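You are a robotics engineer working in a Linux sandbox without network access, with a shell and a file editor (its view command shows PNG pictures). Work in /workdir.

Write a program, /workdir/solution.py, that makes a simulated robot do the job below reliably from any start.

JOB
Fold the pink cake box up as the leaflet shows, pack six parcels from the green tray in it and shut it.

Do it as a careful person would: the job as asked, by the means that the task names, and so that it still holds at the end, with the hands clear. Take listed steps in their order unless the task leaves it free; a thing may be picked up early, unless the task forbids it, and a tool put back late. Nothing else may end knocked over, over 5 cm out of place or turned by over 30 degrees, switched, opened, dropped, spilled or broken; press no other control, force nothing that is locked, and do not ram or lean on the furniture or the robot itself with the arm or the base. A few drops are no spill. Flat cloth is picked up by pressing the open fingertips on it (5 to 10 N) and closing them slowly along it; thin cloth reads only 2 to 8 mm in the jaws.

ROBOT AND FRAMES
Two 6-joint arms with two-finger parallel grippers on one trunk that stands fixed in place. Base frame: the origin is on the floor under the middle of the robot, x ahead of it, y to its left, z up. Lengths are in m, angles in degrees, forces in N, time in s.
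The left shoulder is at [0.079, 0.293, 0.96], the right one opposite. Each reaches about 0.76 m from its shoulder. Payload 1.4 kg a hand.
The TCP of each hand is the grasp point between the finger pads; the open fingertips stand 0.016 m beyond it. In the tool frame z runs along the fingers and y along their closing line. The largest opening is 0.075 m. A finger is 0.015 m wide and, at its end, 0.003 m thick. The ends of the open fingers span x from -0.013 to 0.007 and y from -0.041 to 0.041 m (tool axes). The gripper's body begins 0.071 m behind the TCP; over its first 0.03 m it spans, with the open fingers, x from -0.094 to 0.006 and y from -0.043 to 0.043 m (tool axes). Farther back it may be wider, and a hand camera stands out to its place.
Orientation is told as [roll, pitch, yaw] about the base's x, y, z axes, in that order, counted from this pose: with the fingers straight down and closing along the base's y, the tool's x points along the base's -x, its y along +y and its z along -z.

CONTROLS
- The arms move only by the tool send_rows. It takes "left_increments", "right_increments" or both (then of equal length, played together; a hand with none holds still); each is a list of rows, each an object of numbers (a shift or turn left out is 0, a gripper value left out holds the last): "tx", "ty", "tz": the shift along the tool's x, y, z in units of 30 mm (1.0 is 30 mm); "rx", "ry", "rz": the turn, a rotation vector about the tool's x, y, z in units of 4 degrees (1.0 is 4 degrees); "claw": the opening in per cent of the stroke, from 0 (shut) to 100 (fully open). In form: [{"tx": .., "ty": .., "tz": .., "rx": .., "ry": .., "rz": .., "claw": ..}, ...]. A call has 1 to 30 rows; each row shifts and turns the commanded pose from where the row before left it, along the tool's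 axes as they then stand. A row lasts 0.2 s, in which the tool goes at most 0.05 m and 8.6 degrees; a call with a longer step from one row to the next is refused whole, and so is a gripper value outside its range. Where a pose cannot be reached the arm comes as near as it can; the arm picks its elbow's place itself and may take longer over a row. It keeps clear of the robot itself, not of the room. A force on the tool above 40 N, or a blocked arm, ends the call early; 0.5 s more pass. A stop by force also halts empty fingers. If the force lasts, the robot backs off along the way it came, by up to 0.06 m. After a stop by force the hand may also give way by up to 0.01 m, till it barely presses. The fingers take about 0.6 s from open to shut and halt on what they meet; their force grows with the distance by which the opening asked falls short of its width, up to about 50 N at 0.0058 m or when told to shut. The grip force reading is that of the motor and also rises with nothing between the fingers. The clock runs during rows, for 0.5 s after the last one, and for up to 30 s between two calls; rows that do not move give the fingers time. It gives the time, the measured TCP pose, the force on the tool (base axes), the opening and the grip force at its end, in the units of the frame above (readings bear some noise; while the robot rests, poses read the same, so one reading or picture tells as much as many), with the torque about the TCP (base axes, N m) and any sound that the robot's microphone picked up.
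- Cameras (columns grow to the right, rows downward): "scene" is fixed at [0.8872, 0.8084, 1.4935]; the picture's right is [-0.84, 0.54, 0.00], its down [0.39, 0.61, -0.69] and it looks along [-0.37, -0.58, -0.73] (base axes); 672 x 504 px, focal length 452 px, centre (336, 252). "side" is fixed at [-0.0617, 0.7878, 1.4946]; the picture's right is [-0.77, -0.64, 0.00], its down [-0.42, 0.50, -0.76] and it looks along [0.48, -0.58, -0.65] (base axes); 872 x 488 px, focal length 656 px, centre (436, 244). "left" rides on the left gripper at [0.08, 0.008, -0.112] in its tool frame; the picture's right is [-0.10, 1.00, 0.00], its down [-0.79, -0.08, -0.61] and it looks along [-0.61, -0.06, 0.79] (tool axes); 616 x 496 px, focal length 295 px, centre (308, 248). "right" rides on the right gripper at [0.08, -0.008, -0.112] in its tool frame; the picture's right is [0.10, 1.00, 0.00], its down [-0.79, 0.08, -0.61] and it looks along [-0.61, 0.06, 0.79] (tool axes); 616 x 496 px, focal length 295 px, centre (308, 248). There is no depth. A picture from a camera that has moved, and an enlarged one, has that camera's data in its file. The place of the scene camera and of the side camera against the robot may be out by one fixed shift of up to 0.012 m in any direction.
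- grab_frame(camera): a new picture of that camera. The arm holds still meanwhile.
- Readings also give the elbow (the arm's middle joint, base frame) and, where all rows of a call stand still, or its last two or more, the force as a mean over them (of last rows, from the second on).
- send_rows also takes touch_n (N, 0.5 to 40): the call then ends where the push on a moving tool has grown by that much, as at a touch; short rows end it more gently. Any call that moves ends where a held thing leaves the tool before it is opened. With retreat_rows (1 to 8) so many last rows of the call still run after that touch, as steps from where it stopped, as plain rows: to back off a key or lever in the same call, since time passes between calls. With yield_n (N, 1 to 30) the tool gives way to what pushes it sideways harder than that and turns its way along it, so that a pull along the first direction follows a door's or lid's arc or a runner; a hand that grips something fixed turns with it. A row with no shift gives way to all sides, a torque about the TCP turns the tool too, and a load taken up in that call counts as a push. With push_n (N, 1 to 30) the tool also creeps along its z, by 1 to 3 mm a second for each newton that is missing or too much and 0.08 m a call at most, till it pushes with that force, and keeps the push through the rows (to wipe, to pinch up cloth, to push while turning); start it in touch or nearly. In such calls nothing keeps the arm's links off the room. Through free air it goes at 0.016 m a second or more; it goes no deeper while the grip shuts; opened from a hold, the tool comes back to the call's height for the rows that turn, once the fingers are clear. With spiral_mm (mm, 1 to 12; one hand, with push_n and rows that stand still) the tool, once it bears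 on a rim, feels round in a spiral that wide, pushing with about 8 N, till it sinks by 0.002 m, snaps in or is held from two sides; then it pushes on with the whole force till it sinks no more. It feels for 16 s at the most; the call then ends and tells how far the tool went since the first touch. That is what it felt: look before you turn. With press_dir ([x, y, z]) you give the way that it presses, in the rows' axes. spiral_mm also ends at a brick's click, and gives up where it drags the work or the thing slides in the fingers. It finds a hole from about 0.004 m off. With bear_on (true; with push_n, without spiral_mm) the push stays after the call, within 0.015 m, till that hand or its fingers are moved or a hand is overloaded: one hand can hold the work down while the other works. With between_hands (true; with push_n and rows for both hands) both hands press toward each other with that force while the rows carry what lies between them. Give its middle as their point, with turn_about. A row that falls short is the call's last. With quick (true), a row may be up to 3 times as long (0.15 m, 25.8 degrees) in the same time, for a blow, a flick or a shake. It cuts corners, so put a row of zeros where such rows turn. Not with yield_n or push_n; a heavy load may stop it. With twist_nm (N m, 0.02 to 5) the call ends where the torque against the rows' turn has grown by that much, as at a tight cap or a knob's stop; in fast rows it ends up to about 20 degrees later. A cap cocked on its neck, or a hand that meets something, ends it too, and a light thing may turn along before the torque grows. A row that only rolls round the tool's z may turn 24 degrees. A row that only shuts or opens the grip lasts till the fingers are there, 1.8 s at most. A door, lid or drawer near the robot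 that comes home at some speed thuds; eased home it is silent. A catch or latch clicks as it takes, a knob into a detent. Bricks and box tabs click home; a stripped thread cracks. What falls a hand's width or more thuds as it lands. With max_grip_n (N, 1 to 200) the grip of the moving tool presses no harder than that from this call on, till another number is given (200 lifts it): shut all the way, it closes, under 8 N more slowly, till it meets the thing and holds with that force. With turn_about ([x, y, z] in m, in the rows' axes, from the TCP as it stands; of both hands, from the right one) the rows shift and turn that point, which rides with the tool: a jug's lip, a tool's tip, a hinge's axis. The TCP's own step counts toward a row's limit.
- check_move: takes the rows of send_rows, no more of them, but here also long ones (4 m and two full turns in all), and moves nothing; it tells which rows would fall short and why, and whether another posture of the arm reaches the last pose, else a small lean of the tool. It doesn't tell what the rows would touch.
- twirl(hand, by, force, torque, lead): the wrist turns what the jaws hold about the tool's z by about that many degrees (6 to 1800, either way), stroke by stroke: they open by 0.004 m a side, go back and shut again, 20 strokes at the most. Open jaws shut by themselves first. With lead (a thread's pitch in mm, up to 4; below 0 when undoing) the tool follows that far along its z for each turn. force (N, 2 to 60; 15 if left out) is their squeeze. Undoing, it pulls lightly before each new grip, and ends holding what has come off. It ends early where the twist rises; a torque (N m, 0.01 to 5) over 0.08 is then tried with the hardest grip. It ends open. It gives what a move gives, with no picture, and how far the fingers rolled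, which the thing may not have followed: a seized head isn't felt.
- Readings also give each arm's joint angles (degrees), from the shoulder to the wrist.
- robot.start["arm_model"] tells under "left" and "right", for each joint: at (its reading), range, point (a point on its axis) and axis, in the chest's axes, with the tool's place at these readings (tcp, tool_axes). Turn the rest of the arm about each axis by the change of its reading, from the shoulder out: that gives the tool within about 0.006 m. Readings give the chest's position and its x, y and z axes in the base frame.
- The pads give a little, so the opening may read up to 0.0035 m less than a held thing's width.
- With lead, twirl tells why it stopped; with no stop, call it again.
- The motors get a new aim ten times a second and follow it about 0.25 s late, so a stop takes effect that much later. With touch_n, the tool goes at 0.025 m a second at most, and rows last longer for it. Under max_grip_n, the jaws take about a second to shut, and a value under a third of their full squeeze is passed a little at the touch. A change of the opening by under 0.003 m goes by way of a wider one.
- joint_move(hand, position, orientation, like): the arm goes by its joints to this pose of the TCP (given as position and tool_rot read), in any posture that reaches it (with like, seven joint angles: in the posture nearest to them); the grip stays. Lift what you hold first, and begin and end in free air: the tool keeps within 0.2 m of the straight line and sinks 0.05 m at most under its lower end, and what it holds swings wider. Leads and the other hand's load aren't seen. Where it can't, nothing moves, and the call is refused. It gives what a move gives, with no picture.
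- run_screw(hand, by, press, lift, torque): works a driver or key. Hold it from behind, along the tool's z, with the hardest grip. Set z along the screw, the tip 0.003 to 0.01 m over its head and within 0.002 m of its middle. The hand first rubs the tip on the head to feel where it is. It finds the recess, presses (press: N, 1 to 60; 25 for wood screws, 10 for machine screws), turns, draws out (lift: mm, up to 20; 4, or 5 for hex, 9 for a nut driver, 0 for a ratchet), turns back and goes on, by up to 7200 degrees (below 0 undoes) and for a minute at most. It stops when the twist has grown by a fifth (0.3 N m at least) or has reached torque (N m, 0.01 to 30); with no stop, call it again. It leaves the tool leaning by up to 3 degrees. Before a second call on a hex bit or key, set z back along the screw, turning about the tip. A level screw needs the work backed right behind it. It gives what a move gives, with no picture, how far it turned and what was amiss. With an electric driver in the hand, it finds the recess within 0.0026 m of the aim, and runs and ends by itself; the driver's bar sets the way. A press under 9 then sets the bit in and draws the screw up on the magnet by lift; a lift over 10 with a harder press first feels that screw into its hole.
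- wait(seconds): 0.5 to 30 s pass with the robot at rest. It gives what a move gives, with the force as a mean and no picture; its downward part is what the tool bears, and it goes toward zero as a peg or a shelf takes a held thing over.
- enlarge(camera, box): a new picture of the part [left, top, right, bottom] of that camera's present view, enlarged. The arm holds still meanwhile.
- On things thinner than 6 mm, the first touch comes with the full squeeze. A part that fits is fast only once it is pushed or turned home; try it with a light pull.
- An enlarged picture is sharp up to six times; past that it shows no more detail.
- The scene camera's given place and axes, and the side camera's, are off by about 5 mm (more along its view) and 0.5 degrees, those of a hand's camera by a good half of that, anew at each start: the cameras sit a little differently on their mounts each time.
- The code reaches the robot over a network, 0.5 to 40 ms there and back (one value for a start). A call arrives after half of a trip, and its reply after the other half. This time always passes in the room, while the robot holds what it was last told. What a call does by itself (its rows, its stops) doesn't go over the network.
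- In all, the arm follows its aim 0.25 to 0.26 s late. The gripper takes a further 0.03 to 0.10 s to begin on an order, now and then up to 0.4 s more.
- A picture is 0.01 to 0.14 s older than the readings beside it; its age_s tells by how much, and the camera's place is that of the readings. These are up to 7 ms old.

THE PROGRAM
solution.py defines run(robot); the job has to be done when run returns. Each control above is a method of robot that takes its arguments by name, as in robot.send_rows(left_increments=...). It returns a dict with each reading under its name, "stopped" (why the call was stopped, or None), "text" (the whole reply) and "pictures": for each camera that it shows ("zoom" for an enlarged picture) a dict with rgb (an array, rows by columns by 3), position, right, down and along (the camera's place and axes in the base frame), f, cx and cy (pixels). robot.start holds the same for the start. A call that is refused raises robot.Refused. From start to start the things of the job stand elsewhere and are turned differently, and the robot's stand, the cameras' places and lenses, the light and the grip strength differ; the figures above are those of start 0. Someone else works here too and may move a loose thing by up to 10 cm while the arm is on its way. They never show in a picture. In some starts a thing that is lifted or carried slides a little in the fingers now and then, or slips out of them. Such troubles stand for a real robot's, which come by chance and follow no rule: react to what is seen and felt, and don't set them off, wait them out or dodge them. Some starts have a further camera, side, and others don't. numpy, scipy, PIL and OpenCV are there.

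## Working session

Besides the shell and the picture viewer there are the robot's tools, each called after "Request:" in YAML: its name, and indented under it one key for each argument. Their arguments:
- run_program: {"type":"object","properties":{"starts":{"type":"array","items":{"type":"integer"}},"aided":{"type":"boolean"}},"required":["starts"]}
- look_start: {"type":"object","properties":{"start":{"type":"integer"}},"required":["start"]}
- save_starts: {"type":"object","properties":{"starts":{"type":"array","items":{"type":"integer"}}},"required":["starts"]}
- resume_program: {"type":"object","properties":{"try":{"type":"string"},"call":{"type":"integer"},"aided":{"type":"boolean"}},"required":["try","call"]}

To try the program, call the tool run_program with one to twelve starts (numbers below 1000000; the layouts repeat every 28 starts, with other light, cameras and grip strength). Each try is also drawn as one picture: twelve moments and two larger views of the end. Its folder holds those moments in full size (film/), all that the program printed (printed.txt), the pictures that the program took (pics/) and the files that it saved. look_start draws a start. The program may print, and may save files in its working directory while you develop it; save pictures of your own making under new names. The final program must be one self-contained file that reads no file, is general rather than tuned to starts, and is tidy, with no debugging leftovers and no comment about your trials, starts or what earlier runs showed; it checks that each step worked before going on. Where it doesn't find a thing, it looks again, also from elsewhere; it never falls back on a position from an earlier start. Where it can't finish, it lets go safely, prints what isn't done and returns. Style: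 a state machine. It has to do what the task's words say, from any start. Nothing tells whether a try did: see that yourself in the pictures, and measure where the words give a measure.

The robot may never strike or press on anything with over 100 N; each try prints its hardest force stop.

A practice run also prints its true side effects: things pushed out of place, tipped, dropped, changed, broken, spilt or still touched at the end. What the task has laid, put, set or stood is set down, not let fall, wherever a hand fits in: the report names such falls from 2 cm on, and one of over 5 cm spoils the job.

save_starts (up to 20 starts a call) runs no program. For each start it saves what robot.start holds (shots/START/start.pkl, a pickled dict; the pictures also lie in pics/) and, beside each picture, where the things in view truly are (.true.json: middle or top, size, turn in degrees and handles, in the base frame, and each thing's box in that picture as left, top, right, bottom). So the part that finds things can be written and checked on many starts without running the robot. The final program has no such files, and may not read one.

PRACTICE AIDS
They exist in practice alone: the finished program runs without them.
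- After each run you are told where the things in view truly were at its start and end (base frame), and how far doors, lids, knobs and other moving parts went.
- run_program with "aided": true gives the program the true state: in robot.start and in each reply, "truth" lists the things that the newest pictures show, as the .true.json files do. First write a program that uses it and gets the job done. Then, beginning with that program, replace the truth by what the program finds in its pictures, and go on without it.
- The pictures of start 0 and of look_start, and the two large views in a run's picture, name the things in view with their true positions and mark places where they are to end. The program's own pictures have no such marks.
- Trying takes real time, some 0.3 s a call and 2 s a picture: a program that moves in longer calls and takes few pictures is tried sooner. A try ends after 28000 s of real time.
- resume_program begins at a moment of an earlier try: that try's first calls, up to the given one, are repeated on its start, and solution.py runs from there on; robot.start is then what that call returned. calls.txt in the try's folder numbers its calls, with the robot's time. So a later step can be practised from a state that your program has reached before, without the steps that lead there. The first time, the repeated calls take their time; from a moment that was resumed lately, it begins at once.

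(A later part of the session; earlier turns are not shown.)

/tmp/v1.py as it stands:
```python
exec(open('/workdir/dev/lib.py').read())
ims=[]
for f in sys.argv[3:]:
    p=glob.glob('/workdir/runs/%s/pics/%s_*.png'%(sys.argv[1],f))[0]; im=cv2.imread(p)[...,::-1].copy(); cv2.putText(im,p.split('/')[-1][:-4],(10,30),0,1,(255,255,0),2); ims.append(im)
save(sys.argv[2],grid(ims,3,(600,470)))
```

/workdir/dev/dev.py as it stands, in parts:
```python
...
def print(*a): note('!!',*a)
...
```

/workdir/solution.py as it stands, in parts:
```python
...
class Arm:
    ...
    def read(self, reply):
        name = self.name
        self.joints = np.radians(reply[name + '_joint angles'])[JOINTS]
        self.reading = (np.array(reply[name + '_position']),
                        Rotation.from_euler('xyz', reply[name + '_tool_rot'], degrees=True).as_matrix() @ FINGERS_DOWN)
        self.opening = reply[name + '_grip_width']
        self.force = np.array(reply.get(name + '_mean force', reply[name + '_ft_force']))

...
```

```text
truly, parts that move: pink cake box left side turns from 90 (shut) to 0 (open) degrees: 0 at the start, 0 to 142.4 on the way, 89.6 at the end; pink cake box left front ear turns from 90 (shut) to 0 (open) degrees: -0 at the start, -13.3 to 155.5 on the way, 89.6 at the end; pink cake box left back ear turns from 90 (shut) to 0 (open) degrees: 0 at the start, -13.5 to 156.3 on the way, 89.5 at the end; pink cake box inner wall turns from 90 (shut) to 0 (open) degrees: -0 at the start, -0.6 to 109.6 on the way, 98.7 at the end; pink cake box front wall turns from 90 (shut) to 0 (open) degrees: -0 at the start, -1 to 90.7 on the way, 89.5 at the end; pink cake box wall top turns from 90 (shut) to 0 (open) degrees: -0 at the start, -0.3 to 98.6 on the way,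 80.3 at the end; pink cake box left lid wing turns from 90 (shut) to 0 (open) degrees: 0 at the start, 0 to 161.3 on the way, 95.6 at the end; pink cake box back wall turns from 90 (shut) to 0 (open) degrees: -0 at the start, -0.8 to 90.5 on the way, 87.8 at the end
Trying to fold the lid's flaps: the box is not where it was

start 270: the program ran to its end; ended at 1382 s after 797 calls; force stops 0; side effects: none; picture: runs/085_start270/film.png
truly, at the start (base frame, m): pink cake box middle [0.433, 0.112, 0.721], turned 5.0 degrees; parcel middle [0.474, -0.32, 0.733], turned 89.0 degrees; pink cake box inside top [0.433, 0.114, 0.723], turned 5.0 degrees; parcel middle [0.481, -0.227, 0.733], turned 82.0 degrees; parcel middle [0.396, -0.315, 0.733], turned 84.0 degrees; parcel middle [0.403, -0.221, 0.733], turned 91.0 degrees; parcel middle [0.318, -0.309, 0.733], turned 88.0 degrees; parcel middle [0.325, -0.215, 0.733], turned 83.0 degrees; pink cake box left front ear middle [0.324, -0.01, 0.721], turned to -0.0 degrees (shut 90.0, open 0.0); pink cake box left side middle [0.315, 0.102, 0.721], turned to 0.0 degrees (shut 90.0, open 0.0); pink cake box front wall middle [0.443, 0.001, 0.721], turned to -0.0 degrees (shut 90.0, open 0.0); pink cake box wall top middle [0.445, -0.026, 0.721], turned to -0.0 degrees (shut 90.0, open 0.0); pink cake box inner wall middle [0.448, -0.054, 0.721], turned to -0.0 degrees (shut 90.0, open 0.0); green tray middle [0.399, -0.268, 0.726], turned 86.0 degrees; pink cake box left back ear middle [0.305, 0.212, 0.721], turned to 0.0 degrees (shut 90.0, open 0.0); pink cake box back wall middle [0.424, 0.223, 0.721], turned to -0.0 degrees (shut 90.0, open 0.0)
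truly, at the end (base frame, m): pink cake box middle [0.415, 0.226, 0.721], turned -6.0 degrees; parcel middle [0.469, 0.262, 0.732], turned 84.0 degrees; pink cake box inside top [0.416, 0.228, 0.723], turned -6.0 degrees; parcel middle [0.368, 0.274, 0.732], turned 84.0 degrees; parcel middle [0.421, 0.268, 0.732], turned 84.0 degrees; parcel middle [0.465, 0.191, 0.732], turned -96.0 degrees; parcel middle [0.36, 0.205, 0.732], turned -96.0 degrees; parcel middle [0.412, 0.199, 0.732], turned 84.0 degrees; pink cake box left back ear middle [0.357, 0.316, 0.746], turned to 90.3 degrees (shut 90.0, open 0.0); pink cake box back wall middle [0.424, 0.313, 0.746], turned to 88.1 degrees (shut 90.0, open 0.0); pink cake box left lid wing middle [0.327, 0.24, 0.749], turned to 92.2 degrees (shut 90.0, open 0.0); pink cake box left side middle [0.321, 0.236, 0.746], turned to 89.6 degrees (shut 90.0, open 0.0); green tray middle [0.399, -0.268, 0.726], turned 86.0 degrees; pink cake box lid middle [0.416, 0.233, 0.768], turned to 93.8 degrees (shut 90.0, open 0.0); pink cake box right back ear middle [0.491, 0.302, 0.746], turned to 90.3 degrees (shut 90.0, open 0.0); pink cake box left front ear middle [0.342, 0.15, 0.746], turned to 89.6 degrees (shut 90.0, open 0.0)
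truly, parts that move: pink cake box left front ear turns from 90 (shut) to 0 (open) degrees: -0 at the start, -25.6 to 156 on the way, 89.6 at the end; pink cake box left side turns from 90 (shut) to 0 (open) degrees: 0 at the start, 0 to 147.2 on the way, 89.6 at the end; pink cake box front wall turns from 90 (shut) to 0 (open) degrees: -0 at the start, -1.5 to 90.6 on the way, 89.4 at the end; pink cake box wall top turns from 90 (shut) to 0 (open) degrees: -0 at the start, -0.3 to 97.8 on the way, 85.8 at the end; pink cake box inner wall turns from 90 (shut) to 0 (open) degrees: -0 at the start, -0 to 110.9 on the way, 93.3 at the end; pink cake box left back ear turns from 90 (shut) to 0 (open) degrees: 0 at the start, -26 to 155.3 on the way, 90.3 at the end; pink cake box back wall turns from 90 (shut) to 0 (open) degrees: -0 at the start, -0.5 to 90.5 on the way, 88.1 at the end; pink cake box right side turns from 90 (shut) to 0 (open) degrees: 0 at the start, 0 to 148.8 on the way, 89.6 at the end
Trying to pack the parcels: a parcel was missed or slipped

start 272: the program ran to its end; ended at 1391 s after 820 calls; force stops 0; side effects: none; picture: runs/085_start272/film.png
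truly, at the start (base frame, m): pink cake box middle [0.45, 0.181, 0.721], turned 6.0 degrees; parcel middle [0.48, -0.282, 0.733], turned -132.0 degrees; pink cake box inside top [0.45, 0.183, 0.723], turned 6.0 degrees; parcel middle [0.42, -0.232, 0.733], turned -124.0 degrees; parcel middle [0.359, -0.183, 0.733], turned -133.0 degrees; parcel middle [0.479, -0.159, 0.733], turned -131.0 degrees; parcel middle [0.54, -0.209, 0.733], turned -127.0 degrees; parcel middle [0.419, -0.11, 0.733], turned -126.0 degrees; pink cake box left front ear middle [0.343, 0.057, 0.721], turned to -0.0 degrees (shut 90.0, open 0.0); pink cake box left side middle [0.332, 0.169, 0.721], turned to 0.0 degrees (shut 90.0, open 0.0); pink cake box front wall middle [0.462, 0.07, 0.721], turned to -0.0 degrees (shut 90.0, open 0.0); pink cake box wall top middle [0.465, 0.043, 0.721], turned to -0.0 degrees (shut 90.0, open 0.0); pink cake box inner wall middle [0.467, 0.015, 0.721], turned to -0.0 degrees (shut 90.0, open 0.0); green tray middle [0.449, -0.196, 0.726], turned -129.0 degrees; pink cake box left back ear middle [0.32, 0.279, 0.721], turned to 0.0 degrees (shut 90.0, open 0.0); pink cake box back wall middle [0.438, 0.292, 0.721], turned to -0.0 degrees (shut 90.0, open 0.0)
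truly, at the end (base frame, m): pink cake box middle [0.405, 0.208, 0.721], turned -9.0 degrees; parcel middle [0.464, 0.238, 0.732], turned -99.0 degrees; pink cake box inside top [0.405, 0.21, 0.723], turned -9.0 degrees; parcel middle [0.359, 0.256, 0.732], turned -98.0 degrees; parcel middle [0.41, 0.248, 0.732], turned -99.0 degrees; parcel middle [0.451, 0.17, 0.732], turned 82.0 degrees; parcel middle [0.349, 0.186, 0.732], turned 81.0 degrees; parcel middle [0.401, 0.181, 0.732], turned 81.0 degrees; pink cake box left back ear middle [0.351, 0.301, 0.746], turned to 89.4 degrees (shut 90.0, open 0.0); pink cake box back wall middle [0.418, 0.295, 0.746], turned to 87.6 degrees (shut 90.0, open 0.0); pink cake box left lid wing middle [0.319, 0.226, 0.749], turned to 96.7 degrees (shut 90.0, open 0.0); pink cake box left side middle [0.311, 0.222, 0.746], turned to 89.7 degrees (shut 90.0, open 0.0); pink cake box lid middle [0.406, 0.215, 0.768], turned to 94.2 degrees (shut 90.0, open 0.0); pink cake box right back ear middle [0.484, 0.28, 0.746], turned to 89.7 degrees (shut 90.0, open 0.0); pink cake box left front ear middle [0.327, 0.135, 0.746], turned to 89.6 degrees (shut 90.0, open 0.0); pink cake box wall top middle [0.392, 0.125, 0.771], turned to 81.6 degrees (shut 90.0, open 0.0)
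truly, parts that move: pink cake box left front ear turns from 90 (shut) to 0 (open) degrees: -0 at the start, -17.7 to 156 on the way, 89.6 at the end; pink cake box left side turns from 90 (shut) to 0 (open) degrees: 0 at the start, 0 to 144.1 on the way, 89.7 at the end; pink cake box front wall turns from 90 (shut) to 0 (open) degrees: -0 at the start, -2.4 to 90.6 on the way, 89.5 at the end; pink cake box wall top turns from 90 (shut) to 0 (open) degrees: -0 at the start, -0.3 to 97.9 on the way, 81.6 at the end; pink cake box inner wall turns from 90 (shut) to 0 (open) degrees: -0 at the start, -0.6 to 109.8 on the way, 97.4 at the end; pink cake box left back ear turns from 90 (shut) to 0 (open) degrees: 0 at the start, -18 to 155.6 on the way, 89.4 at the end; pink cake box back wall turns from 90 (shut) to 0 (open) degrees: -0 at the start, -1.2 to 90.5 on the way, 87.6 at the end; pink cake box lid turns from 90 (shut) to 0 (open) degrees: 0 at the start, 0 to 94.2 on the way, 94.2 at the end
Trying to fold the side walls: the far wall is lower than it seemed

start 277: the program ran to its end; ended at 1363 s after 797 calls; force stops 0; side effects: none; picture: runs/085_start277/film.png
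truly, at the start (base frame, m): pink cake box middle [0.396, 0.288, 0.721], turned 9.0 degrees; parcel middle [0.287, 0.005, 0.733], turned 0.0 degrees; pink cake box inside top [0.396, 0.29, 0.723], turned 9.0 degrees; parcel middle [0.378, -0.076, 0.733], turned 3.0 degrees; parcel middle [0.282, -0.151, 0.733], turned 1.0 degrees; parcel middle [0.381, 0.002, 0.733], turned -5.0 degrees; parcel middle [0.284, -0.073, 0.733], turned -4.0 degrees; parcel middle [0.376, -0.154, 0.733], turned -6.0 degrees; pink cake box left front ear middle [0.296, 0.158, 0.721], turned to -0.0 degrees (shut 90.0, open 0.0); pink cake box left side middle [0.278, 0.27, 0.721], turned to 0.0 degrees (shut 90.0, open 0.0); pink cake box front wall middle [0.413, 0.178, 0.721], turned to -0.0 degrees (shut 90.0, open 0.0); pink cake box wall top middle [0.417, 0.151, 0.721], turned to -0.0 degrees (shut 90.0, open 0.0); pink cake box inner wall middle [0.422, 0.124, 0.721], turned to -0.0 degrees (shut 90.0, open 0.0); pink cake box left back ear middle [0.261, 0.379, 0.721], turned to 0.0 degrees (shut 90.0, open 0.0); pink cake box back wall middle [0.378, 0.398, 0.721], turned to -0.0 degrees (shut 90.0, open 0.0); pink cake box right front ear middle [0.531, 0.195, 0.721], turned to -0.0 degrees (shut 90.0, open 0.0)
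truly, at the end (base frame, m): pink cake box middle [0.405, 0.22, 0.721], turned -9.0 degrees; parcel middle [0.464, 0.25, 0.732], turned -99.0 degrees; pink cake box inside top [0.406, 0.221, 0.723], turned -9.0 degrees; parcel middle [0.361, 0.269, 0.732], turned -99.0 degrees; parcel middle [0.412, 0.259, 0.732], turned 81.0 degrees; parcel middle [0.452, 0.182, 0.732], turned -98.0 degrees; parcel middle [0.35, 0.199, 0.732], turned -99.0 degrees; parcel middle [0.4, 0.193, 0.732], turned 81.0 degrees; pink cake box left back ear middle [0.353, 0.313, 0.746], turned to 89.4 degrees (shut 90.0, open 0.0); pink cake box back wall middle [0.42, 0.306, 0.746], turned to 87.6 degrees (shut 90.0, open 0.0); pink cake box left lid wing middle [0.319, 0.239, 0.748], turned to 93.6 degrees (shut 90.0, open 0.0); pink cake box left side middle [0.312, 0.235, 0.746], turned to 89.9 degrees (shut 90.0, open 0.0); pink cake box lid middle [0.407, 0.227, 0.768], turned to 94.5 degrees (shut 90.0, open 0.0); pink cake box right back ear middle [0.485, 0.291, 0.746], turned to 89.5 degrees (shut 90.0, open 0.0); pink cake box left front ear middle [0.327, 0.148, 0.746], turned to 89.6 degrees (shut 90.0, open 0.0); pink cake box wall top middle [0.392, 0.137, 0.771], turned to 88.2 degrees (shut 90.0, open 0.0)
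truly, parts that move: pink cake box left front ear turns from 90 (shut) to 0 (open) degrees: -0 at the start, -19.7 to 155.8 on the way, 89.6 at the end; pink cake box left side turns from 90 (shut) to 0 (open) degrees: 0 at the start, 0 to 145 on the way, 89.9 at the end; pink cake box front wall turns from 90 (shut) to 0 (open) degrees: -0 at the start, -2 to 90.7 on the way, 89.4 at the end; pink cake box wall top turns from 90 (shut) to 0 (open) degrees: -0 at the start, -0.3 to 98.5 on the way, 88.2 at the end; pink cake box inner wall turns from 90 (shut) to 0 (open) degrees: -0 at the start, -0.3 to 108.8 on the way, 90.9 at the end; pink cake box left back ear turns from 90 (shut) to 0 (open) degrees: 0 at the start, -20.1 to 156 on the way, 89.4 at the end; pink cake box back wall turns from 90 (shut) to 0 (open) degrees: -0 at the start, -0.7 to 90.5 on the way, 87.6 at the end; pink cake box right front ear turns from 90 (shut) to 0 (open) degrees: -0 at the start, -27 to 156.1 on the way, 89.6 at the end
Trying to pack the parcels: a parcel is not where it was
```

```bash
cd /workdir; cat /tmp/s1.py; python3 /tmp/s1.py 085; cmp solution.py bak/solution_084.py && cmp solution.py runs/085_start256/solution.py && echo same; ls runs/085_start256/pics/*.png | xargs -n1 basename | sort -n | tail -22 | tr '\n' ' '
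```

```text
exec(open('/workdir/dev/lib.py').read())
R=sorted(glob.glob('/workdir/runs/%s_start*'%sys.argv[1])); ims=[]
for r in R:
    im=cv2.imread(sorted(glob.glob(r+'/film/*'))[-1])[...,::-1].copy(); cv2.putText(im,r[-3:],(10,40),0,1.3,(255,255,0),3); ims.append(im)
save('/tmp/a.png',grid(ims,4,(400,300)))
ims=[]
for r in R:
    fs=sorted(glob.glob(r+'/pics/*.png'),key=lambda f:int(f.split('/')[-1].split('_')[0]))
    def score(f):
        im=cv2.imread(f)[...,::-1].astype(int); pink=((im[...,0]+im[...,2]-2*im[...,1])>35).astype('u1'); 
        if pink.sum()<500: return 0
        n,l,s,_=cv2.connectedComponentsWithStats(pink); k=1+s[1:,4].argmax(); h=np.zeros_like(pink); cv2.fillConvexPoly(h,cv2.convexHull(np.argwhere(l==k)[:,::-1].astype('i4')),1)
        return ((im[...,1]>im[...,0]+6)&(im[...,1]>im[...,2]+12)&(h>0)).sum()
    last=[f for f in fs if f.endswith('left.png') and json.load(open(f[:-4]+'.json'))['position'][2]>.9 and json.load(open(f[:-4]+'.json'))['position'][1]>.1]
    last=[f for f in last[-22:] if score(f)>5000][-1]
    im=cv2.imread(last)[...,::-1].copy(); cv2.putText(im,r[-3:]+' '+last.split('/')[-1][:4],(10,480),0,1.3,(255,255,0),3); ims.append(im)
save('/tmp/b.png',grid(ims,4,(400,320)))
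same
735_left.png 745_right.png 755_right.png 765_left.png 774_left.png 783_right.png 793_right.png 803_left.png 813_left.png 822_right.png 832_right.png 842_left.png 852_left.png 860_left.png 864_right.png 868_right.png 873_left.png 876_left.png 880_right.png 903_left.png 904_zoom.png 907_left.png 
```

View /workdir/runs/085_start256/film.png

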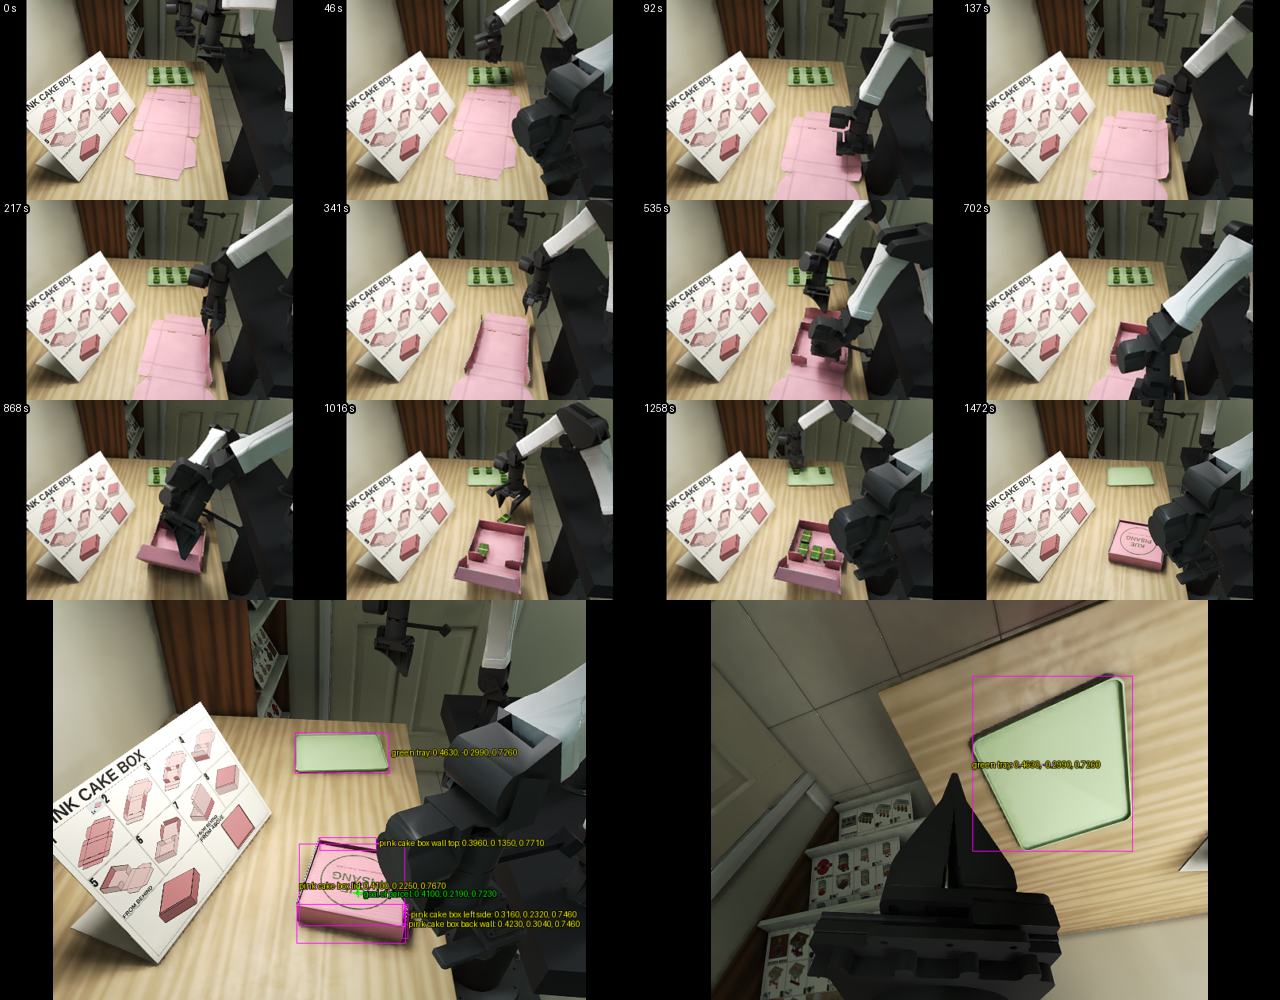

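View /tmp/b.png

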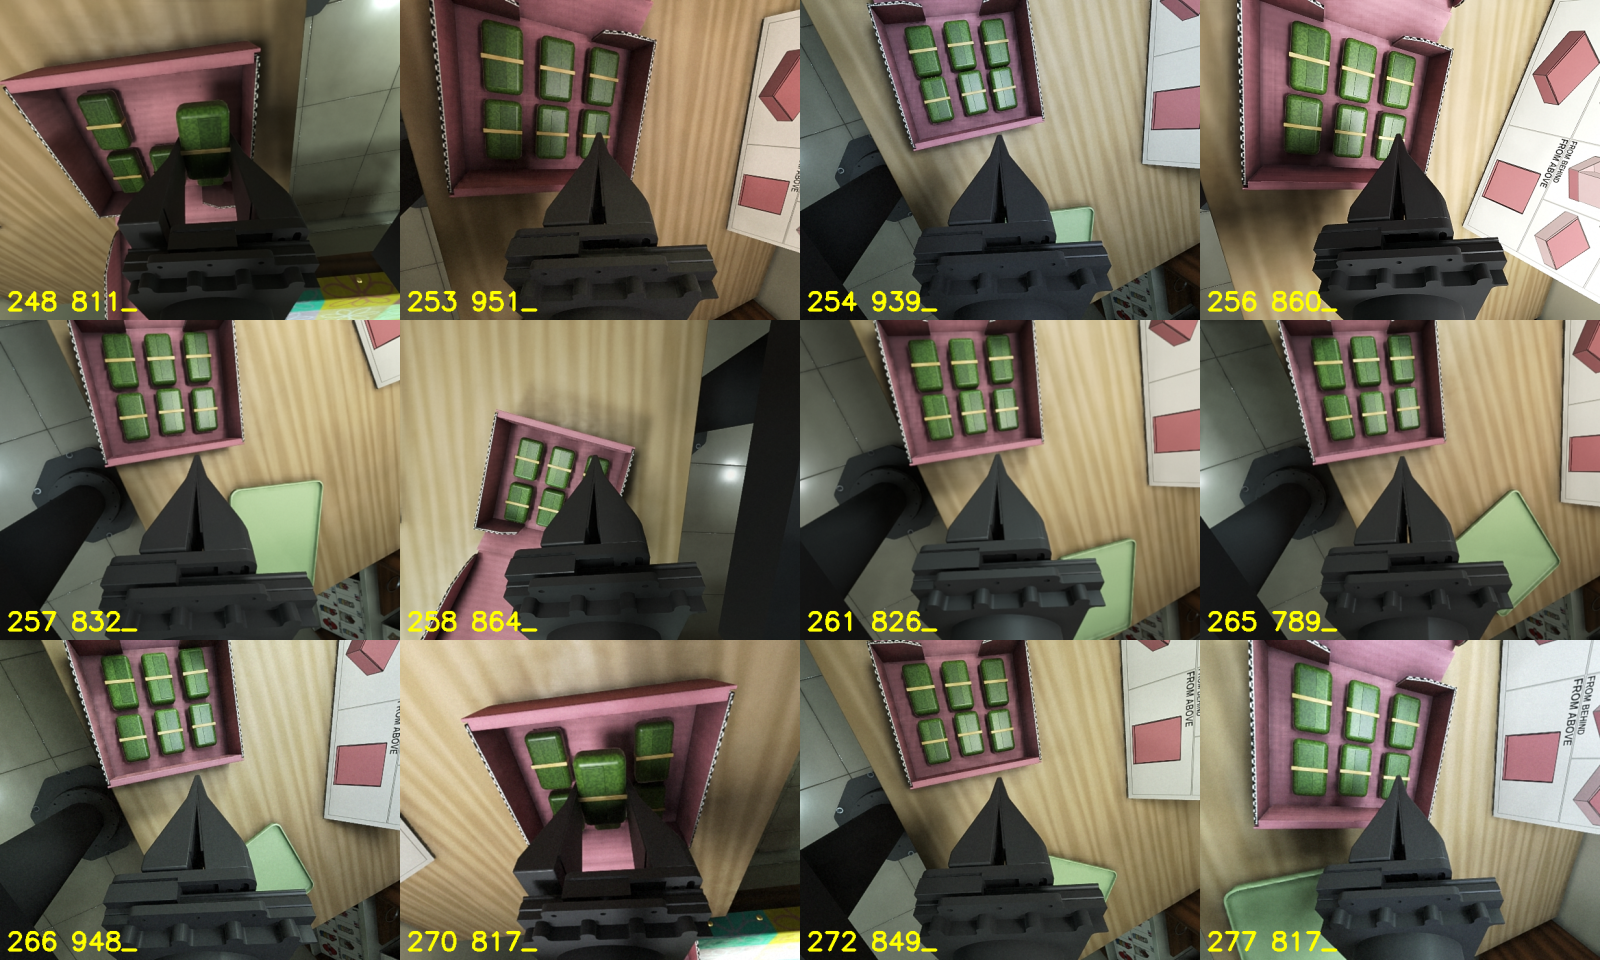

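View /tmp/a.png

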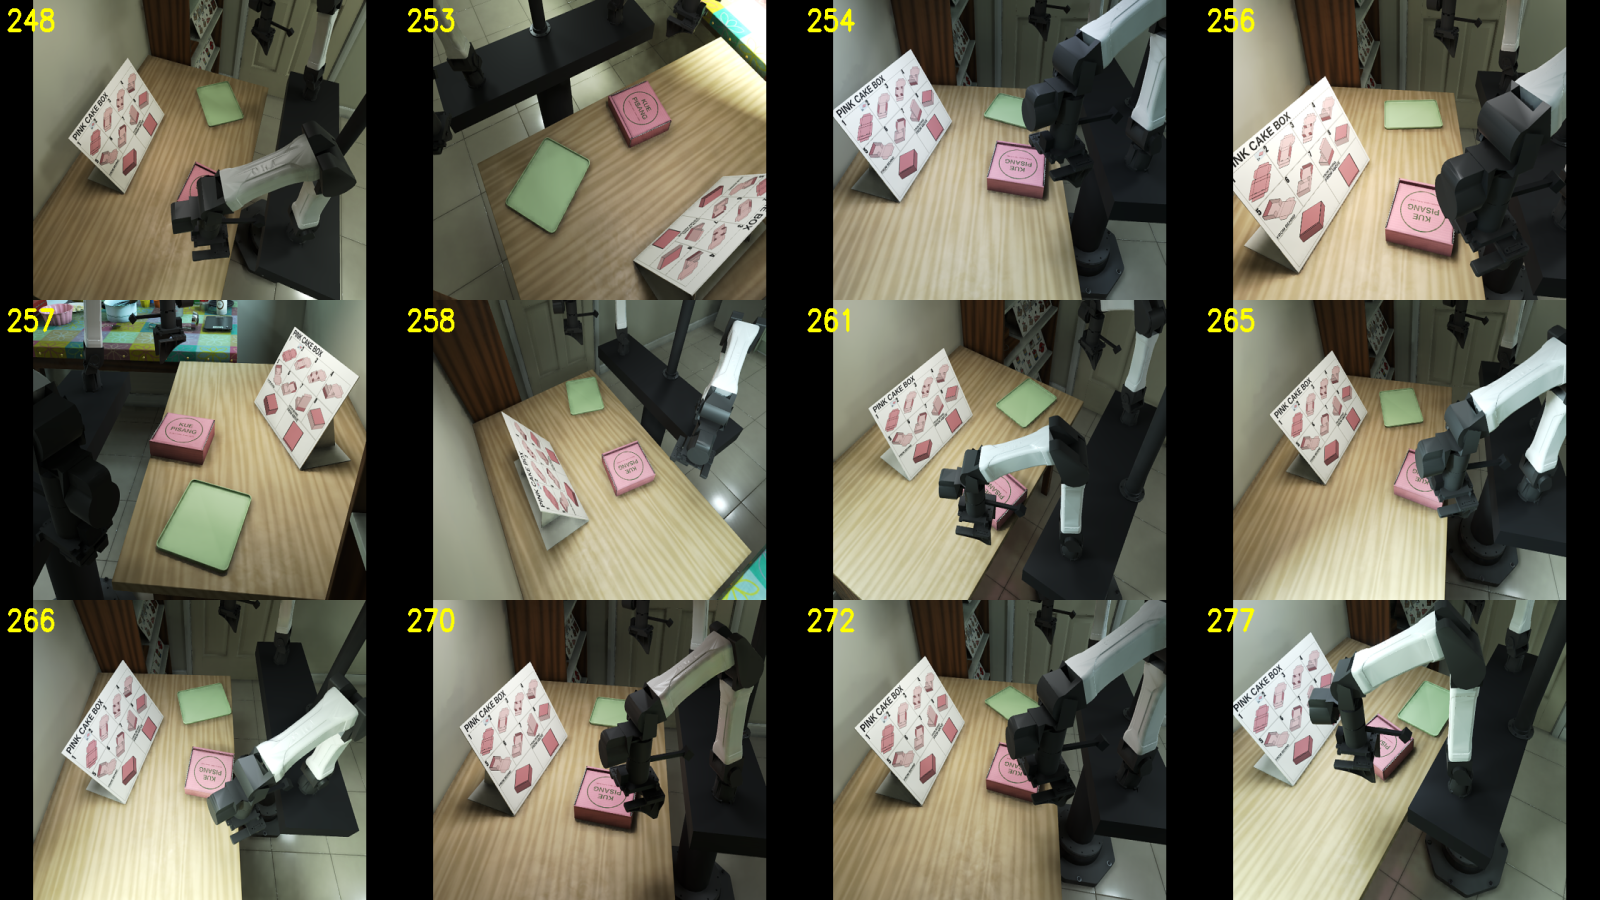

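```bash
cd /workdir; python3 /tmp/v1.py 085_start256 /tmp/c.png 860 873 876; python3 -m py_compile solution.py && wc -l solution.py; grep -n -i -E "open\(|pickle|truth|\.json|imwrite|start [0-9]|trial|layout|debug|TODO" solution.py; grep -n -E "^(import|from) |print\(" solution.py; python3 - <<'E'
import ast,re
s=open('/workdir/solution.py').read(); t=ast.parse(s)
print('unused:',[n.name for n in ast.walk(t) if isinstance(n,(ast.FunctionDef,ast.ClassDef)) and len(re.findall(r'\b'+n.name+r'\b',s))<2 and not n.name.startswith('__')])
E
```

```text
2834 solution.py
2:import re
3:from collections import Counter, namedtuple
4:from functools import cached_property
5:from itertools import product
7:import cv2
8:import numpy as np
9:from scipy.spatial.transform import Rotation
2456:            print(f'Trying to {STEPS[self.interrupted]}: {trouble}')
2818:        print('Not done:', ', '.join(steps[steps.index(STEPS[self.interrupted]):]))
unused: []
```

View /tmp/c.png

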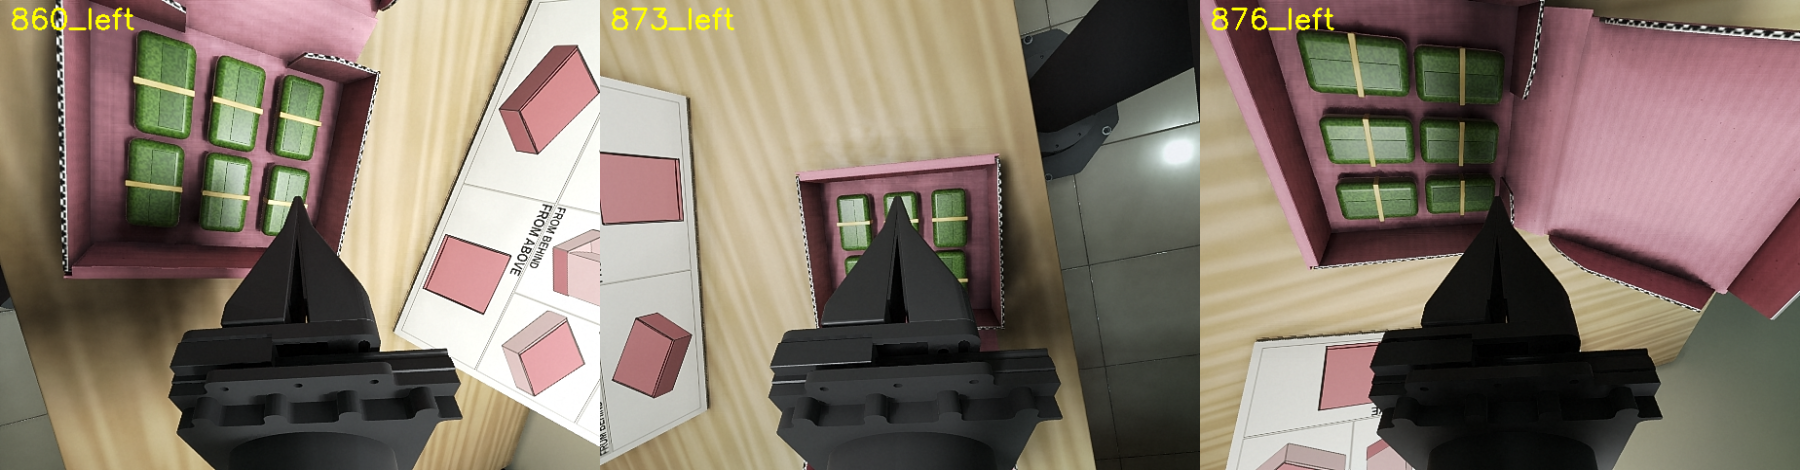

